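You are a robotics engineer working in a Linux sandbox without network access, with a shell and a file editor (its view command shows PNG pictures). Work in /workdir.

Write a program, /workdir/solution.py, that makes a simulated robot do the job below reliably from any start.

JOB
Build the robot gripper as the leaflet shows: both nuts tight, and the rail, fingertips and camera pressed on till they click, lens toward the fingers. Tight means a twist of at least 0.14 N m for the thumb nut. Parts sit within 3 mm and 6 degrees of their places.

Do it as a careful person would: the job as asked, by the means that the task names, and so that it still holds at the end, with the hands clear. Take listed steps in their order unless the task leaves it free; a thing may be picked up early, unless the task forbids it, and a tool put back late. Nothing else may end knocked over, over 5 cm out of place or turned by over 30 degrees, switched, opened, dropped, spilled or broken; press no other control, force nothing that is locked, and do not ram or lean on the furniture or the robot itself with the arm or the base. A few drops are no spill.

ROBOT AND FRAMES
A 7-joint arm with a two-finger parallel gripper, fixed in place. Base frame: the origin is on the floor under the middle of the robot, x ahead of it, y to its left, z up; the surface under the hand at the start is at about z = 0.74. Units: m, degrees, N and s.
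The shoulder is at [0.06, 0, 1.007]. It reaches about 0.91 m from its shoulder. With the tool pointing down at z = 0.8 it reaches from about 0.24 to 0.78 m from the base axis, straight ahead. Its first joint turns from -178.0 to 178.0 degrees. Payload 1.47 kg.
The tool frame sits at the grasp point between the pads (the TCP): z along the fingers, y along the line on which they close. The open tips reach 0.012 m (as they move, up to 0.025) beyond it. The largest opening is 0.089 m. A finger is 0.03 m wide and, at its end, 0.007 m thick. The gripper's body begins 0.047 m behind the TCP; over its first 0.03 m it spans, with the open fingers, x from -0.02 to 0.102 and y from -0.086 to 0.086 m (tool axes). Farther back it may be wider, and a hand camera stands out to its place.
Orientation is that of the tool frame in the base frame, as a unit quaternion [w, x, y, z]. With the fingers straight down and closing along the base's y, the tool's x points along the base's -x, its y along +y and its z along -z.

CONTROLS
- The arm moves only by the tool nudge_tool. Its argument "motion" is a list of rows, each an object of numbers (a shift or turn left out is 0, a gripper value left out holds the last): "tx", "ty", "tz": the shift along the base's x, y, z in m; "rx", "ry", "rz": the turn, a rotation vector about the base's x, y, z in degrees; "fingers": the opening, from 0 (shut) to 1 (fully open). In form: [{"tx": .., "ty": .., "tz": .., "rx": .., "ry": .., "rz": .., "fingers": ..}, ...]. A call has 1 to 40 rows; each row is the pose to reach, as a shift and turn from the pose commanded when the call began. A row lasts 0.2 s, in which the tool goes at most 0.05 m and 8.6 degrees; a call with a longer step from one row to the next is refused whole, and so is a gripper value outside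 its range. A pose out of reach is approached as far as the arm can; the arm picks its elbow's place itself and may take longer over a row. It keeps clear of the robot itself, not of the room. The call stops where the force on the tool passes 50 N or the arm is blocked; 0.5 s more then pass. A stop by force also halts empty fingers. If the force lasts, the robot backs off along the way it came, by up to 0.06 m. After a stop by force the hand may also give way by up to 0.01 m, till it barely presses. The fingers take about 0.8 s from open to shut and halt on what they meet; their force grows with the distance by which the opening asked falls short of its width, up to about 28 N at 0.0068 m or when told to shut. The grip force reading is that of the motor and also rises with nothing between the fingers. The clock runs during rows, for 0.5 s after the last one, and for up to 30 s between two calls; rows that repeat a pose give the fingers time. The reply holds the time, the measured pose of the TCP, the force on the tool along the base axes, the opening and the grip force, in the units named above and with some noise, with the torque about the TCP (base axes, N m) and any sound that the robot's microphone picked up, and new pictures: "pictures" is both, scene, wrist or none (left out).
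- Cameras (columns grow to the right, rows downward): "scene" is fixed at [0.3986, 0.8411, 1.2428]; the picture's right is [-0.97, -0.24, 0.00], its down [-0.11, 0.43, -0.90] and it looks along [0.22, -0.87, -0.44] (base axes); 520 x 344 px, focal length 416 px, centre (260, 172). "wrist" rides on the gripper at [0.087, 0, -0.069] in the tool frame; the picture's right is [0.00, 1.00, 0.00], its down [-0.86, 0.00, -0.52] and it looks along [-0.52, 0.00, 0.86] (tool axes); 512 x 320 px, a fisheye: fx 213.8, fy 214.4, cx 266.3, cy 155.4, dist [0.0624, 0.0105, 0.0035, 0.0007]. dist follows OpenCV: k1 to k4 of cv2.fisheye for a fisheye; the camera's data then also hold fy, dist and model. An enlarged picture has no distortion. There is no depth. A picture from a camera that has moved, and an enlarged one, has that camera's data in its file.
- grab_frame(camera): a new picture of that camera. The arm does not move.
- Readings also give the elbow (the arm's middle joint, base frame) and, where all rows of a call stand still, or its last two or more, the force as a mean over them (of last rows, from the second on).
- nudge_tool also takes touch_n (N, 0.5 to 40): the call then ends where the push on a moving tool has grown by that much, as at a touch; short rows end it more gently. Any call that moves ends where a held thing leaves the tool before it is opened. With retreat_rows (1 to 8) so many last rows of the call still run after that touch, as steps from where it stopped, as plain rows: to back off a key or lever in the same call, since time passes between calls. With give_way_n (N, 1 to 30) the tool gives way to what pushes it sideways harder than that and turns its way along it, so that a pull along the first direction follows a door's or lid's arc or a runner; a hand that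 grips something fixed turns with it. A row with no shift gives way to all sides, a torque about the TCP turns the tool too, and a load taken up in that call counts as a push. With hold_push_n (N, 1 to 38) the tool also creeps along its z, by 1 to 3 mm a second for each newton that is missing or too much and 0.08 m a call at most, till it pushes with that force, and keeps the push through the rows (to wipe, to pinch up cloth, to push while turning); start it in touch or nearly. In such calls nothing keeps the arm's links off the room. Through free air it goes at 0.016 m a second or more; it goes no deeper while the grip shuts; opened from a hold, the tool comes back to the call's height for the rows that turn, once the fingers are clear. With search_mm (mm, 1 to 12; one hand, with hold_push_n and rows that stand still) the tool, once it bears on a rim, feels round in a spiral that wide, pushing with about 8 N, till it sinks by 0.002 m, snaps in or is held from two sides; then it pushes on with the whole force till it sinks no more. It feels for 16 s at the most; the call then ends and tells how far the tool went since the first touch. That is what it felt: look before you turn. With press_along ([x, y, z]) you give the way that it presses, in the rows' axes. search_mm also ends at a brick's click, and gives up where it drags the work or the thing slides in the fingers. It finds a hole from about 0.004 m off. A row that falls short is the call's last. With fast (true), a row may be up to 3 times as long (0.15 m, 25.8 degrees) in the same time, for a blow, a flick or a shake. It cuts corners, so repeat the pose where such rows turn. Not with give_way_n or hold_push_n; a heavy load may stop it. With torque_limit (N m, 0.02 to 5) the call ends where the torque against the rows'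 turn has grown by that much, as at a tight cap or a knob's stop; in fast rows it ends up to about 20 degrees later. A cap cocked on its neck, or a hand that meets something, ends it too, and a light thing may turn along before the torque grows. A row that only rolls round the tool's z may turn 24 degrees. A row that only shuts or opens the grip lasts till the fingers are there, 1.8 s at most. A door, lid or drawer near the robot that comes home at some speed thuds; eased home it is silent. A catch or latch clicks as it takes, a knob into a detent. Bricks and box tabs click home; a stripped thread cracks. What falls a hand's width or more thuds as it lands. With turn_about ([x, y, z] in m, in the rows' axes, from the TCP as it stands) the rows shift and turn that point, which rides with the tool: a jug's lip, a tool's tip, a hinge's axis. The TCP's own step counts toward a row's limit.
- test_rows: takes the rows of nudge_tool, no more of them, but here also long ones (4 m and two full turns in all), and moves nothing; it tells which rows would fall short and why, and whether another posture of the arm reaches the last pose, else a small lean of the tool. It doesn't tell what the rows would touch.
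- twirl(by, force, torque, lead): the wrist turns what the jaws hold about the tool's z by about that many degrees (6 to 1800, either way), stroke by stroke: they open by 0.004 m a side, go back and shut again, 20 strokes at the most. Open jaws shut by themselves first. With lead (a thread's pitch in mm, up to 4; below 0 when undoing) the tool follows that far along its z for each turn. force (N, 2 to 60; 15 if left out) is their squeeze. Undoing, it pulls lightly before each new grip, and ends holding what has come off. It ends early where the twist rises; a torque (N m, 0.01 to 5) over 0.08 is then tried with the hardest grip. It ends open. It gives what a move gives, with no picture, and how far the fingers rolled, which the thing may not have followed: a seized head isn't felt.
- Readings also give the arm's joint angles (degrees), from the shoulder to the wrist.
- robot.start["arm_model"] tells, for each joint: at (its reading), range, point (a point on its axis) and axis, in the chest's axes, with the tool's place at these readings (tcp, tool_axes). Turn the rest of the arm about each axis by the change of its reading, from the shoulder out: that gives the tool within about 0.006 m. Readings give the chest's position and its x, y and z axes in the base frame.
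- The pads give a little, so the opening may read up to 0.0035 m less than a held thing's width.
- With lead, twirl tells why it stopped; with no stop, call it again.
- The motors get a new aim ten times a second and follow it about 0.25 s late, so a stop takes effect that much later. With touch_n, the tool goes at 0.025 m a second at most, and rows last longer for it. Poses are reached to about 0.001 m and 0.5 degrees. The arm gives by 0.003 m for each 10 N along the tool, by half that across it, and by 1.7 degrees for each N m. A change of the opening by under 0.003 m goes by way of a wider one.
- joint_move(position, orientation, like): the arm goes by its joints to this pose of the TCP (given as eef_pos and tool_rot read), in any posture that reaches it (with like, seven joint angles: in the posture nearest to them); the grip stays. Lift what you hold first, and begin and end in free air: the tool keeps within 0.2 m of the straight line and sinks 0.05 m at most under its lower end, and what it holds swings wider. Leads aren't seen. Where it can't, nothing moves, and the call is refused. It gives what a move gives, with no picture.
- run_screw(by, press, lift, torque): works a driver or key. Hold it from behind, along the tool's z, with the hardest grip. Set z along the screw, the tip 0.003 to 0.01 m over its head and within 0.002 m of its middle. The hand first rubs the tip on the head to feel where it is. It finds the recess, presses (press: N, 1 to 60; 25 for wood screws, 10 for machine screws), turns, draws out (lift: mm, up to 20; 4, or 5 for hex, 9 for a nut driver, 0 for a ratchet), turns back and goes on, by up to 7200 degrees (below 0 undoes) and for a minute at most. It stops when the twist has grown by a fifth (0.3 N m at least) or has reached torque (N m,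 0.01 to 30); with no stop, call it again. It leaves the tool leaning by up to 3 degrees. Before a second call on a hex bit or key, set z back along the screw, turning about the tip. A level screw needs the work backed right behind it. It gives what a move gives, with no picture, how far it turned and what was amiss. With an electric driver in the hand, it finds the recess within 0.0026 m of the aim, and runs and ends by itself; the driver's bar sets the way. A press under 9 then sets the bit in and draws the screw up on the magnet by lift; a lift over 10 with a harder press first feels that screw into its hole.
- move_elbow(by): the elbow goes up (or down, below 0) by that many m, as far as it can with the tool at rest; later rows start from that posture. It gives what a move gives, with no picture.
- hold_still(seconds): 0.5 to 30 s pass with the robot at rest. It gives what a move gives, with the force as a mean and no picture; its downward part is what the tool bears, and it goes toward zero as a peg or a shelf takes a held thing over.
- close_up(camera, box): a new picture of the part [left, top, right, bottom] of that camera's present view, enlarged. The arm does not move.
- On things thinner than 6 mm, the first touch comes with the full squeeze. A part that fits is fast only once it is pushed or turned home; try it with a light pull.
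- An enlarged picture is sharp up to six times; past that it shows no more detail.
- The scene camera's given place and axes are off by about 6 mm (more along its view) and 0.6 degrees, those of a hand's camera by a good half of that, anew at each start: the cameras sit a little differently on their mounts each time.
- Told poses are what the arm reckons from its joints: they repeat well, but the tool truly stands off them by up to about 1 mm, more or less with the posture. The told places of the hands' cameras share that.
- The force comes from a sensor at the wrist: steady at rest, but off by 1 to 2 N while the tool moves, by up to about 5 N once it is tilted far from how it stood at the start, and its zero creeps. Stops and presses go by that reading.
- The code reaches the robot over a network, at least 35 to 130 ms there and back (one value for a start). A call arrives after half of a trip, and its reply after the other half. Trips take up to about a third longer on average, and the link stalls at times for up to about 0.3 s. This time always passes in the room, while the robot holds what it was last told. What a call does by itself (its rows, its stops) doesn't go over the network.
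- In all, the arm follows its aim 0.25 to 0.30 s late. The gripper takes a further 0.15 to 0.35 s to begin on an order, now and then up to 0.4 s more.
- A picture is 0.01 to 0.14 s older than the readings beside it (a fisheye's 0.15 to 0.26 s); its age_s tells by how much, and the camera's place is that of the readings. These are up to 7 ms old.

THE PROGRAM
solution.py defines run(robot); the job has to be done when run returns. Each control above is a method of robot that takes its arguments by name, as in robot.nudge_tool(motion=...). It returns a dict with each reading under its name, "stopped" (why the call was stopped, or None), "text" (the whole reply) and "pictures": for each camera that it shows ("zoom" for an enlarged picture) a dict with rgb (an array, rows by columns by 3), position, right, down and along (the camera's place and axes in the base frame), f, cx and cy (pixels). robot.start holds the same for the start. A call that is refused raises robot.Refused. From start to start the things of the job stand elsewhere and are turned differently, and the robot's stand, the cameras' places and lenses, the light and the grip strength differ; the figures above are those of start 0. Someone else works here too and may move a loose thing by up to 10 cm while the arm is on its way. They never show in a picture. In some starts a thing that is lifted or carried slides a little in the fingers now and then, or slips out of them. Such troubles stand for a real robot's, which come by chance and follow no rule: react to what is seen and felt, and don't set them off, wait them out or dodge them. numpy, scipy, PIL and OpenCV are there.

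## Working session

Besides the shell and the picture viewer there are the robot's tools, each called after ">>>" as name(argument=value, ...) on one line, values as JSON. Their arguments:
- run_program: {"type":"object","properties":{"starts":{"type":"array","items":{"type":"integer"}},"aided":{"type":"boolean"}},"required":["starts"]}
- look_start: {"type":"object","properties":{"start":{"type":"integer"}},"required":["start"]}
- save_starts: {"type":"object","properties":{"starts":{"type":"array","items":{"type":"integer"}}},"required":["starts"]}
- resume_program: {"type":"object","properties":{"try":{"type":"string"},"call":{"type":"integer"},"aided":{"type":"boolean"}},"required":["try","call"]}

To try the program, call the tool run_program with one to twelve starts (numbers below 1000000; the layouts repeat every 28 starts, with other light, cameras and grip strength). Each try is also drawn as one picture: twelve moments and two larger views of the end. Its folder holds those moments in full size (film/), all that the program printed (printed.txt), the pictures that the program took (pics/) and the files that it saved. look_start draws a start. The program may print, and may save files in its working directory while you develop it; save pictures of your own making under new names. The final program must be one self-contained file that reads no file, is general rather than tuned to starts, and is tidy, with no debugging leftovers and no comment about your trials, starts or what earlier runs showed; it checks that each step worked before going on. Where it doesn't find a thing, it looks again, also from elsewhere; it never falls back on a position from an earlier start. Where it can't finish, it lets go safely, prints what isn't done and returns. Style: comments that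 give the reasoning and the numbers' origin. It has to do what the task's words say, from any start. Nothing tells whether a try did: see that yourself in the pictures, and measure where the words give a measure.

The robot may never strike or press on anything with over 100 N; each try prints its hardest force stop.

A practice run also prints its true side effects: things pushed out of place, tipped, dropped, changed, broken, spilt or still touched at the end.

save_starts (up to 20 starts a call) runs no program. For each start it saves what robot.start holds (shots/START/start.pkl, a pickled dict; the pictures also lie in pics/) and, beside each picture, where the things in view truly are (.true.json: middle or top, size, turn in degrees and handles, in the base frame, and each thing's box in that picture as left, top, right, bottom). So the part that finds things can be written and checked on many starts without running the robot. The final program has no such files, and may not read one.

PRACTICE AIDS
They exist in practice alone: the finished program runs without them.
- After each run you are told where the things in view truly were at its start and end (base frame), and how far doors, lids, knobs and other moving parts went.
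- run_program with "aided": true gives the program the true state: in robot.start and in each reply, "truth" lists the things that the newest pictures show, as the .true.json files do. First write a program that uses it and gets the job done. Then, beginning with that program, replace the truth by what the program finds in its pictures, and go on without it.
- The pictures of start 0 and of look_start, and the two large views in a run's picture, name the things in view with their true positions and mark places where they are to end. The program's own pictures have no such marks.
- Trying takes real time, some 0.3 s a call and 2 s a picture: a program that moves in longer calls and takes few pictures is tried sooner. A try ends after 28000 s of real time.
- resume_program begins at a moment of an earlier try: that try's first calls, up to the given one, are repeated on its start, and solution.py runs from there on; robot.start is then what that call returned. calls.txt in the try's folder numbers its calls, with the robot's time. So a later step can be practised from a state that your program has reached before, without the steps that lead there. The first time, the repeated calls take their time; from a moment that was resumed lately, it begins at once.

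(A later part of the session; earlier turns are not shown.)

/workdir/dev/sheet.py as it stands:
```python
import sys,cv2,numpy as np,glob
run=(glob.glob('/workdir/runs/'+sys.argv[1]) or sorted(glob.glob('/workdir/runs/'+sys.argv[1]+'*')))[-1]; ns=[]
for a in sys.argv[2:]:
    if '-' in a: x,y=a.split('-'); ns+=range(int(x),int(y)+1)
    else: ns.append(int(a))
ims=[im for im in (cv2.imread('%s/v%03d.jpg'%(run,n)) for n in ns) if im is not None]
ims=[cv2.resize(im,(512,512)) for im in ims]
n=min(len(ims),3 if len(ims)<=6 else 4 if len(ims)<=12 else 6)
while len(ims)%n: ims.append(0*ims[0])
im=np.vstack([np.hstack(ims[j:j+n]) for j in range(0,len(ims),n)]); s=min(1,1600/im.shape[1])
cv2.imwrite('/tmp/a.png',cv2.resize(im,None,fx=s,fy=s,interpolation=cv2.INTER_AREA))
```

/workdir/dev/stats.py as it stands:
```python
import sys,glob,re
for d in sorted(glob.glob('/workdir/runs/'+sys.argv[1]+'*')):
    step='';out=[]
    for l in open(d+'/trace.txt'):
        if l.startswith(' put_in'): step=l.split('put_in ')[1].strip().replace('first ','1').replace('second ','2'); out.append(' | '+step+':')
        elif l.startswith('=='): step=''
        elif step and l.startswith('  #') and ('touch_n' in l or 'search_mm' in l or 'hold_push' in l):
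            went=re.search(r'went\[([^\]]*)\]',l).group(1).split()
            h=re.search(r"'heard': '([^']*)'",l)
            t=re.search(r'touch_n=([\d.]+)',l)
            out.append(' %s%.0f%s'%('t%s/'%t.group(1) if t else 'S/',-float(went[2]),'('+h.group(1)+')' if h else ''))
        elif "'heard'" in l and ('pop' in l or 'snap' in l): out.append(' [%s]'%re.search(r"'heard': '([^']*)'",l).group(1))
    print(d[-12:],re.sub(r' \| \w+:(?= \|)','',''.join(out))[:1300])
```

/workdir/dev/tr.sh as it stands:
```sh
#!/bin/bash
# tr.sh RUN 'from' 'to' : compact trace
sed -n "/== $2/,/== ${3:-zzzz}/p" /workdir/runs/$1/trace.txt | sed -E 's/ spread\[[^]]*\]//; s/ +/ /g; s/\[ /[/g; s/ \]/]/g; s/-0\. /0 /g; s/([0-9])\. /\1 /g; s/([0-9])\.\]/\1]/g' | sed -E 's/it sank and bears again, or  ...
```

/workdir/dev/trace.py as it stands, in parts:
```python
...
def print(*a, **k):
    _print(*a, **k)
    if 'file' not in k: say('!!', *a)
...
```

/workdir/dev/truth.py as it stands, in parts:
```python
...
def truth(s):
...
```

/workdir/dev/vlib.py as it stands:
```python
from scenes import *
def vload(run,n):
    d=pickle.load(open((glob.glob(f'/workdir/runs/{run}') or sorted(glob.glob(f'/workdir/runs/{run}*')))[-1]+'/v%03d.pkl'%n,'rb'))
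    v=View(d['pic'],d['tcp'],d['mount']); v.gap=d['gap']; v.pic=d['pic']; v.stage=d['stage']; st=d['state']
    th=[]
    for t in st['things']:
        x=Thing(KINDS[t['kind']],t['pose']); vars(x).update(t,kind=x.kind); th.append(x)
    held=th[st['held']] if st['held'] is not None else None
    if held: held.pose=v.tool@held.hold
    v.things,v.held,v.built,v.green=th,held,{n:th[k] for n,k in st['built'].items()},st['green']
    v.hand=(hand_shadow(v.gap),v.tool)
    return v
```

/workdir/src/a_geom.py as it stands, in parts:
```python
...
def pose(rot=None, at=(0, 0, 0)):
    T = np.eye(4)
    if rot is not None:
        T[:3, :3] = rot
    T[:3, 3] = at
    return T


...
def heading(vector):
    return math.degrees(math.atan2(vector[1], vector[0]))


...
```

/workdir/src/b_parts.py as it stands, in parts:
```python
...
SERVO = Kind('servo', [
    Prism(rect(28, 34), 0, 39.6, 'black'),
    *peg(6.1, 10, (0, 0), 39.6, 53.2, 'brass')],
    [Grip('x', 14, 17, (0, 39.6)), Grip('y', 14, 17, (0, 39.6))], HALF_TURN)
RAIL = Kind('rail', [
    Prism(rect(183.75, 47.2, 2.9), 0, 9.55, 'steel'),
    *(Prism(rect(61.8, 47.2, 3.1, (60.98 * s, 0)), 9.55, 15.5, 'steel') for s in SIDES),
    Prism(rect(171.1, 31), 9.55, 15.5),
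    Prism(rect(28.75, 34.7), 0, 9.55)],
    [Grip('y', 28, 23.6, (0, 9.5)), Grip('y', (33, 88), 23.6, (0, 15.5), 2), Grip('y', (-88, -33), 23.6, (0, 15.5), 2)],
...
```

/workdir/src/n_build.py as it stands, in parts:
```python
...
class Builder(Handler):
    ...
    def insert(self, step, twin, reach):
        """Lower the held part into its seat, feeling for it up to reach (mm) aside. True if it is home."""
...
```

```bash
cd /workdir && W=200 dev/tr.sh 016_start11 'first finger  try 0' 'first finger  try 2' | head -70
```

```text
== first finger try 0 (call 201) cpu 51
 take finger cost10.7 w8 lean45 tcp[-13 20.46 94.96]
 #202 t693 15r d[22.2 -207.2 -64.8] f0.19 -> went[22.2 -207.7 -64.5] z809.4 F[1 0 0.5] gap16.6
 wide v60 finger: share 0.70 n150 d[-0.2 2 0] r[0 0 -0.2]
 #204 t697 14r d[26.4 29.1 -38.9] touch_n=4 -> went[26.5 29.7 -38.6] z770.8 F[0.7 0 0.8] gap16.6
 #205 t698 1r d[0 0 0] f0.00 -> went[0 -0.1 0] z770.8 F[0.9 -0.1 0.6] gap8.0
 put_in first finger 
 #206 t702 18r d[44.4 176.4 161.2] -> went[43.9 175.9 160.5] z931.3 F[-1.3 -0.3 -0.7] gap8.0
 fit v61 finger: share 0.93 n130 d[0.1 -0.2 -0] r[-0.6 -0.7 -0.6]
 wide v61 finger: share 0.90 n116 d[0.6 -0.2 -0.7] r[-0.9 -1.3 -1]
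 wide v61 build: share 0.77 n318 d[0.3 -2.4 0] r[0 0 -0.9]
 fit v61 slider: share 0.82 n127 d[0.1 -0.3 0] r[0 0 0.4]
 #208 t704 2r d[0 -2.9 -4.7] -> went[0.4 -2.2 -4.8] z926.5 F[-1.3 -0.2 -1.1] gap8.0
 #209 t705 20r d[0 -0.1 -23.9] touch_n=4 -> went[-0.3 0 -0.3] z926.2 F[-1.9 -0.1 -0.2] gap8.0 STOP row 5: touch
 #210 t713 3r d[0 0 0] push=9 search_mm=3 -> went[3.3 -1.9 -7.2] z919.0 F[-1.2 0 3] gap8.0 STOP row 3: SANK {'since': [0.0028, -0.0022, -0.0069], 'heard': 'pop'}
 #211 t714 5r d[0 0 12.5] touch_n=20 -> went[-0.7 0 10.8] z929.8 F[-1.7 -0.5 -1.3] gap8.0 {'heard': 'snap'}
 fit v62 finger: share 0.69 n99 d[-0.5 0.1 0] r[-0.7 -0.5 1.2]
 wide v62 finger: share 0.91 n120 d[0.7 -0.1 -1.8] r[-1.8 -2.7 0.1]
 wide v62 build: share 0.72 n287 d[0.3 -0.6 -0] r[0 0 0.7]
 fit v62 slider: share 0.88 n136 d[0.1 0.1 0] r[0 0 0.2]
 #213 t716 3r d[-3 -1.3 1.8] -> went[-2.1 -1.6 1.9] z931.7 F[-1.4 -0.3 -1] gap8.0
 fit v63 finger: share 0.95 n125 d[0.1 0 0] r[-0.3 -0.1 -0.4]
 wide v63 finger: share 0.93 n124 d[-0.2 0 0.4] r[-0.6 0.2 -0.6]
 wide v63 build: share 0.68 n293 d[0 0.3 -0] r[0 0 0]
 fit v63 slider: share 0.88 n143 d[0.3 0.1 0] r[0 0 0]
 #215 t717 2r d[0.2 0.2 -4.9] -> went[-0.3 -0.2 -5.2] z926.5 F[-1.1 -0.4 -0.8] gap8.0
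 #216 t719 20r d[-0.1 0.2 -23.9] touch_n=4 -> went[0.2 0 -0.1] z926.4 F[-1.6 0 0] gap8.0 STOP row 4: touch
 #217 t727 3r d[0 0 0] push=9 search_mm=4 -> went[3.4 -1.3 -7.8] z918.6 F[-1.5 -0.1 2.6] gap8.0 STOP row 3: SANK {'since': [0.0034, -0.0017, -0.0076], 'heard': 'pop'}
 #218 t729 5r d[0 0 12.6] touch_n=20 -> went[-0.4 -0.6 11.2] z929.8 F[-1.4 -0.2 -0.9] gap8.0 {'heard': 'snap'}
 fit v64 finger: share 0.67 n99 d[-0.4 0.4 -0] r[-0.5 -1.4 -0.3]
 wide v64 finger: share 0.87 n112 d[-1.2 -0.3 -0.9] r[-0.1 -2.7 0.5]
 wide v64 build: share 0.73 n303 d[-0.5 0 0] r[0 0 0.3]
 fit v64 slider: share 0.90 n146 d[0.1 0 0] r[0 0 0.1]
 #220 t731 3r d[-3.7 2.3 1] -> went[-3.2 2.8 1.2] z931.0 F[-1.2 -0.2 -1] gap8.0
 fit v65 finger: share 0.94 n122 d[0.8 0.2 0.1] r[-0.2 -0.9 -0.4]
 wide v65 finger: share 0.95 n123 d[0.1 0 0.9] r[-0.7 -0.4 -0.7]
 wide v65 build: share 0.64 n292 d[0 -0.2 0] r[0 0 -0.3]
 fit v65 slider: share 0.80 n127 d[0.2 0 0] r[0 0 0.2]
 #222 t732 2r d[-0.4 -1 -4.3] -> went[-0.6 -1.1 -4.4] z926.6 F[-1.2 -0.2 -0.6] gap8.0
 #223 t733 20r d[0 -0.1 -24] touch_n=4 -> went[0.2 0.1 -0.1] z926.5 F[-1.6 -0.4 0.5] gap8.0 STOP row 4: touch
 #224 t741 3r d[0 0 0] push=9 search_mm=5 -> went[4.3 -0.3 -7.6] z918.9 F[-1.4 0.1 3] gap8.0 STOP row 3: SANK {'since': [0.0041, -0.0006, -0.0072], 'heard': 'pop'}
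 #225 t743 5r d[0 0 12.1] touch_n=20 -> went[-0.1 -0.6 10.4] z929.3 F[-1 -0.2 -1.2] gap8.0 {'heard': 'snap'}
!! At the first finger: the finger does not go in.
== first finger try 1 (call 225) cpu 54
 put_aside 
 set_down 
 #226 t748 21r d[-91.6 175.6 -148.2] -> went[-91.8 175.4 -148.4] z780.9 F[-0.3 -1.2 0.3] gap8.0
 fit v66 finger: share 0.95 n126 d[-0.1 -0.1 -0] r[0 -2.9 0]
 wide v66 finger: share 0.96 n124 d[0.9 0 -1.1] r[0.5 -3.9 0.6]
 #228 t751 13r d[-0.4 0 -11.5] touch_n=3 -> went[-0.1 0.8 -11.4] z769.5 F[-0.4 -1.2 0.6] gap8.0
 #229 t753 19r d[0 -0.2 -11] touch_n=2 -> went[0.1 -0.6 -2.1] z767.4 F[-0.3 -0.7 0.9] gap8.0 STOP row 6: touch
 #230 t755 1r d[0 0 0] f0.19 -> went[0 0 0] z767.4 F[-0.6 -1.3 0.6] gap17.3
 #231 t756 3r d[-28.6 -1.6 20.1] -> went[-29.3 -1.1 19.7] z787.1 F[-0.4 -0.5 0.4] gap16.6
 take finger cost9.5 w8 lean55 tcp[-13 19.8 92.32]
 #232 t759 3r d[-13.9 2.6 13.9] f0.19 -> went[-13.5 2.4 14.3] z801.4 F[-0.9 -1.2 0.4] gap16.6
 wide v67 finger: share 0.85 n181 d[-0.3 -0.1 0] r[0 0 0.5]
 #234 t762 14r d[45.3 -0.4 -31.6] touch_n=4 -> went[45.2 -0.7 -32] z769.4 F[-0.5 -1 0.5] gap16.6
 #235 t764 1r d[0 0 0] f0.00 -> went[-0.1 0.2 0] z769.4 F[-0.3 -1.3 0.6] gap8.0
 put_in first finger 
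 #236 t769 21r d[84.5 -173.3 160] -> went[85.2 -173.6 160.2] z929.6 F[-1.2 -0.3 -0.6] gap8.0
 fit v68 finger: share 0.94 n122 d[0.2 -0.2 -0] r[-0.2 -0.9 -1.1]
 wide v68 finger: share 0.91 n119 d[0.8 -0.1 -0.5] r[-0.3 -1.4 -1.4]
 wide v68 build: share 0.70 n319 d[0.2 0.4 0] r[0 0 0]
 fit v68 slider: share 0.90 n148 d[0.2 0.2 0] r[0 0 -0.1]
 #238 t770 2r d[0.5 -0.1 -4.7] -> went[-0.3 0.2 -4.7] z924.9 F[-1.2 -0.6 -0.8] gap8.0
 #239 t771 20r d[0.1 0 -24] touch_n=4 -> went[0.3 0.2 -0.4] z924.5 F[-1.1 -0.3 0.3] gap8.0 STOP row 4: touch
 #240 t776 3r d[0 0 0] push=9 search_mm=3 -> went[1.2 1.4 -20.4] z904.1 F[-1.5 0.2 1.1] gap8.0 STOP row 3: SANK {'since': [0.001, 0.0011, -0.0199], 'heard': 'pop'}
 #241 t777 1r d[0 0 0] f0.19 -> went[0.4 0.1 -1] z903.1 F[-1.1 0.1 -0.5] gap16.6
 #242 t778 3r d[8.1 18.3 28.1] -> went[8 18.4 28] z931.1 F[-1.3 -0.3 -0.7] gap16.6
 confirm finger first finger
```

```bash
cd /workdir && python dev/stats.py 016 | cut -c1-330
```

```text
s/016_start0  | housing: t4/6 S/14 | 1nut: t4/6 t3/1 t3/-0 | 2nut: t4/8 t3/-1 t3/-0 | servo: t4/5 S/28 | rail: t4/3 S/11(snap) | crank: t4/17 | 1slider: t4/8 | 2slider: t4/9 | 1link: t4/14 | 2link: t4/3 S/12 | 1finger: t4/18 | 2finger: t4/20 | 1fingertip: t4/16 S/5(snap) | 2fingertip: t3/11 t2/3
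/016_start11  | housing: t4/19 | 1nut: t4/7 t3/-0 t3/-0 | 2nut: t4/7 t3/1 t3/1 | servo: t4/34 | rail: t4/2 S/10(snap) | crank: t4/16 | 1slider: t4/8 | 2slider: t4/9 | 1link: t4/14 | 2link: t4/14 | 1finger: t4/0 S/7(pop) t20/-11(snap) t4/0 S/8(pop) t20/-11(snap) t4/0 S/8(pop) t20/-10(snap) | 1finger: t4/0 S/20(pop) | 1finger: t4/
s/016_start2  | housing: t4/18 | 1nut: t4/7 t3/1 t3/-1 | 2nut: t4/7 t3/2 t3/0 | servo: t4/33 | rail: t4/13(snap) | crank: t4/16 | 1slider: t4/9 | 2slider: t4/8 | 1link: t4/14 | 2link: t4/13 | 1finger: t4/-0 S/18 t20/-23 t4/18 S/4(pop) [snap] | 2finger: t4/19 | 1fingertip: t4/3 S/17(snap) | 2fingertip: t4/17 S/5(snap) | post: t4/
/016_start26  | housing: t4/19 | 1nut: t4/8 t3/-0 t3/-2 | 2nut: t4/7 t3/-1 t3/-0 | servo: t4/4 S/28 | rail: t4/13(snap) | crank: t4/17 | 1slider: t4/8 t3/0 | 2slider: t4/9 | 1link: t4/13 | 2link: t4/14 | 1finger: t4/20
s/016_start6  | housing: t4/19 | 1nut: t4/7 t3/0 t3/-0 | 2nut: t4/6 t3/-0 t3/-0 | servo: t4/34 | rail: t4/14(snap) | crank: t4/16 | 1slider: t4/2 S/6 | 2slider: t4/3 S/7 t3/-0 | 1link: t4/13 | 2link: t4/14 | 1finger: t4/0 S/7(pop) t20/-11(snap) t4/0 S/24(pop) t20/-24(snap) t20/-7 t4/2 S/17 | 2finger: t4/5 S/3 t20/-9 t20/-4 t4/0 
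s/016_start8  | housing: t4/20 | 1nut: t4/7 t3/-0 t3/1 | 2nut: t4/7 t3/0 t3/1 | servo: t4/4 S/29 | rail: t4/13(snap) | crank: t4/16 | 1slider: t4/8 | 2slider: t4/9 | 1link: t4/13 | 2link: t4/13 | 1finger: t4/20 | 2finger: t4/20 | 1fingertip: t4/15 S/5(snap) | 2fingertip: t4/14 S/6(snap) | post: t4/4 S/17 | camera: t4/16(snap)
```

```bash
cd /workdir && python dev/sheet.py 016_start11 61 62 68 70 74 78
```

```text
(no output)
```

View /tmp/a.png

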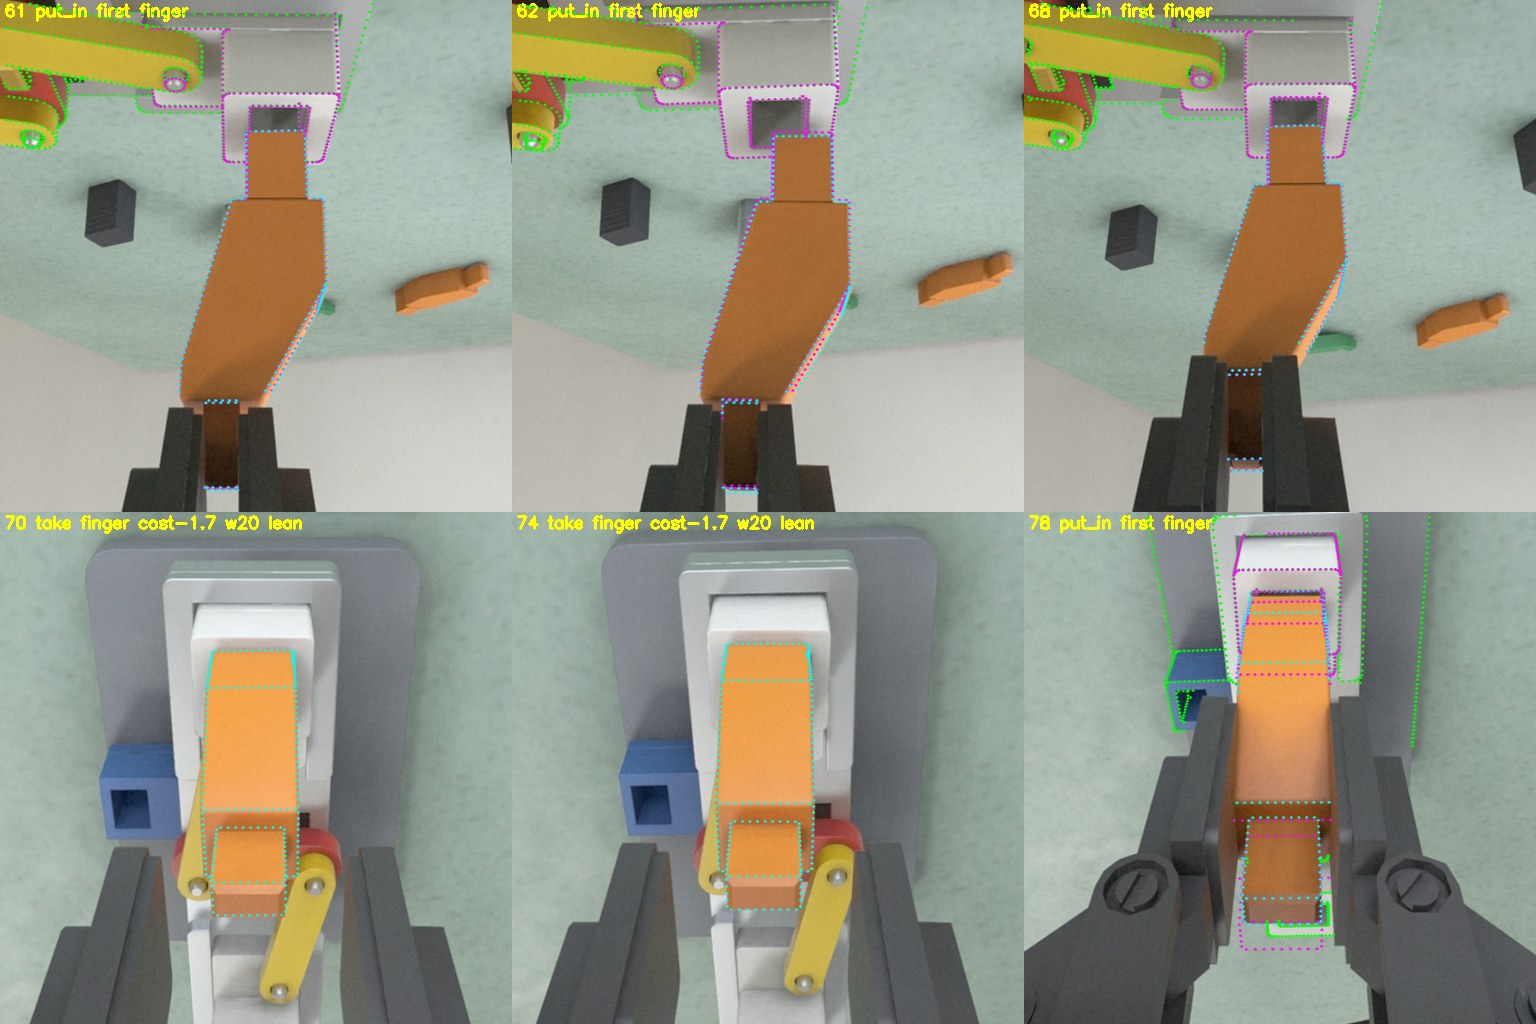

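```bash
cd /workdir && ls runs/016_start26 | grep -v '^v[0-9]' | grep -v state; W=170 dev/tr.sh 016_start26 'servo  try 0' 'crank  try 0' | grep -v '^ #' | head -40
```

```text
calls.txt
film
film.png
pics
printed.txt
solution.py
trace.txt
== servo try 0 (call 71) cpu 41
 take servo cost0.3 w28 lean0 tcp[0 0 56.57]
 wide v28 servo: share 0.02 n2 d[0.3 0.4 -0] r[0 0 2.5]
!! At the servo: the servo is not where it was.
== servo try 1 (call 73) cpu 43
 detect(1 scans): new ['servo r0.73 z766 up[0 0 1]']; missing ['rail']
 detect(2 scans): new []; missing ['rail']
 detect(3 scans): new []; missing ['rail']
 detect(3 scans): new []; missing ['rail']
 detect(3 scans): new ['rail r0.72 z748 up[0 0 -1]']; missing []
 take servo cost0.6 w28 lean5 tcp[0 -3.33 57.83]
 wide v34 servo: share 0.99 n178 d[0.2 -0.1 -0] r[0 0 -1.2]
 put_in servo 
 fit v35 servo: share 1.00 n136 d[-1 0 -0.1] r[0.1 0 -0.1]
 wide v35 servo: share 1.00 n136 d[-0.8 0 -0.3] r[0.1 0 -0.1]
 wide v35 build: share 0.87 n454 d[0.9 -0.3 -0] r[0 0 0.1]
 fit v35 housing: share 0.95 n269 d[-0.1 -0.1 -0] r[0 0 -0]
 confirm servo servo
 wide v36 build: share 0.82 n569 d[-0.3 0.3 -0] r[0 0 0.1]
 fit v36 housing: share 0.84 n310 d[0 0 0] r[0 0 0]
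 fit v36 servo: share 1.00 n125 d[-0.3 -0.7 0] r[-0.2 -0.1 -0.1]
== rail try 0 (call 95) cpu 47
 take rail cost27.8 w47 lean45 tcp[18.66 0 -13.91]
 wide v37 rail: share 0.59 n153 d[0.5 1.9 -0] r[0 0 0.1]
 set_down 
 fit v38 rail: share 0.65 n126 d[-0.5 0.1 0.1] r[-0.1 0.7 -0.2]
 wide v38 rail: share 0.76 n151 d[-2.2 0.1 2.3] r[0 1.9 -0.3]
== rail try 1 (call 105) cpu 49
 take rail cost14.2 w47 lean55 tcp[17.88 0 30.29]
 wide v39 rail: share 0.07 n27 d[0.5 1 0] r[0 0 -1.8]
!! At the rail: the rail is not where it was.
== rail try 2 (call 107) cpu 51
 j [53.8, -51.0, -82.1, 168.5, 11.8, -9.4, -78.3] [0.06, -0.03, 0.06]
 detect(1 scans): new ['rail r0.37 z748 up[0 0 1]']; missing []
 take rail cost-1.6 w47 lean0 tcp[0 0 24.73]
 wide v41 rail: share 0.84 n314 d[0.7 0.2 -0] r[0 0 -0.2]
 put_in rail 
 fit v42 rail: share 0.92 n311 d[-1 0.1 0.3] r[0.1 -0.1 0]
 wide v42 rail: share 0.92 n309 d[-1.1 0.1 0.5] r[0.2 -0.2 0]
 wide v42 build: share 0.82 n254 d[-0.4 0 -0] r[0 0 -0.2]
```

```bash
cd /workdir && python dev/sheet.py 016_start26 28-33 && cat > /tmp/q.py <<'E'
import sys; sys.path.insert(0,'/workdir/dev')
from vlib import *
for n in (28,29,30,33,34):
    v=vload('016_start26',n)
    print(n,[(t.kind.name,np.round(t.middle*1e3),round(heading(t.pose[:3,0]))) for t in v.things if t.kind in (RAIL,SERVO)])
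print([(t['name'],t['centre'],t['yaw']) for t in truth(26) if t['name'] in('slide rail','servo motor')])
E
python /tmp/q.py
```

```text
28 [('servo', array([ 692., -113.,  767.]), 61), ('rail', array([776.,  99., 748.]), 9)]
29 [('rail', array([776.,  99., 748.]), 9)]
30 [('servo', array([ 784., -121.,  767.]), 65)]
33 [('servo', array([ 784., -121.,  767.]), 65)]
34 [('servo', array([ 784., -121.,  767.]), 65), ('rail', array([776.,  98., 748.]), -171)]
[('servo motor', [0.691, -0.114, 0.767], 62.0), ('slide rail', [0.776, 0.098, 0.748], 9.0)]
```

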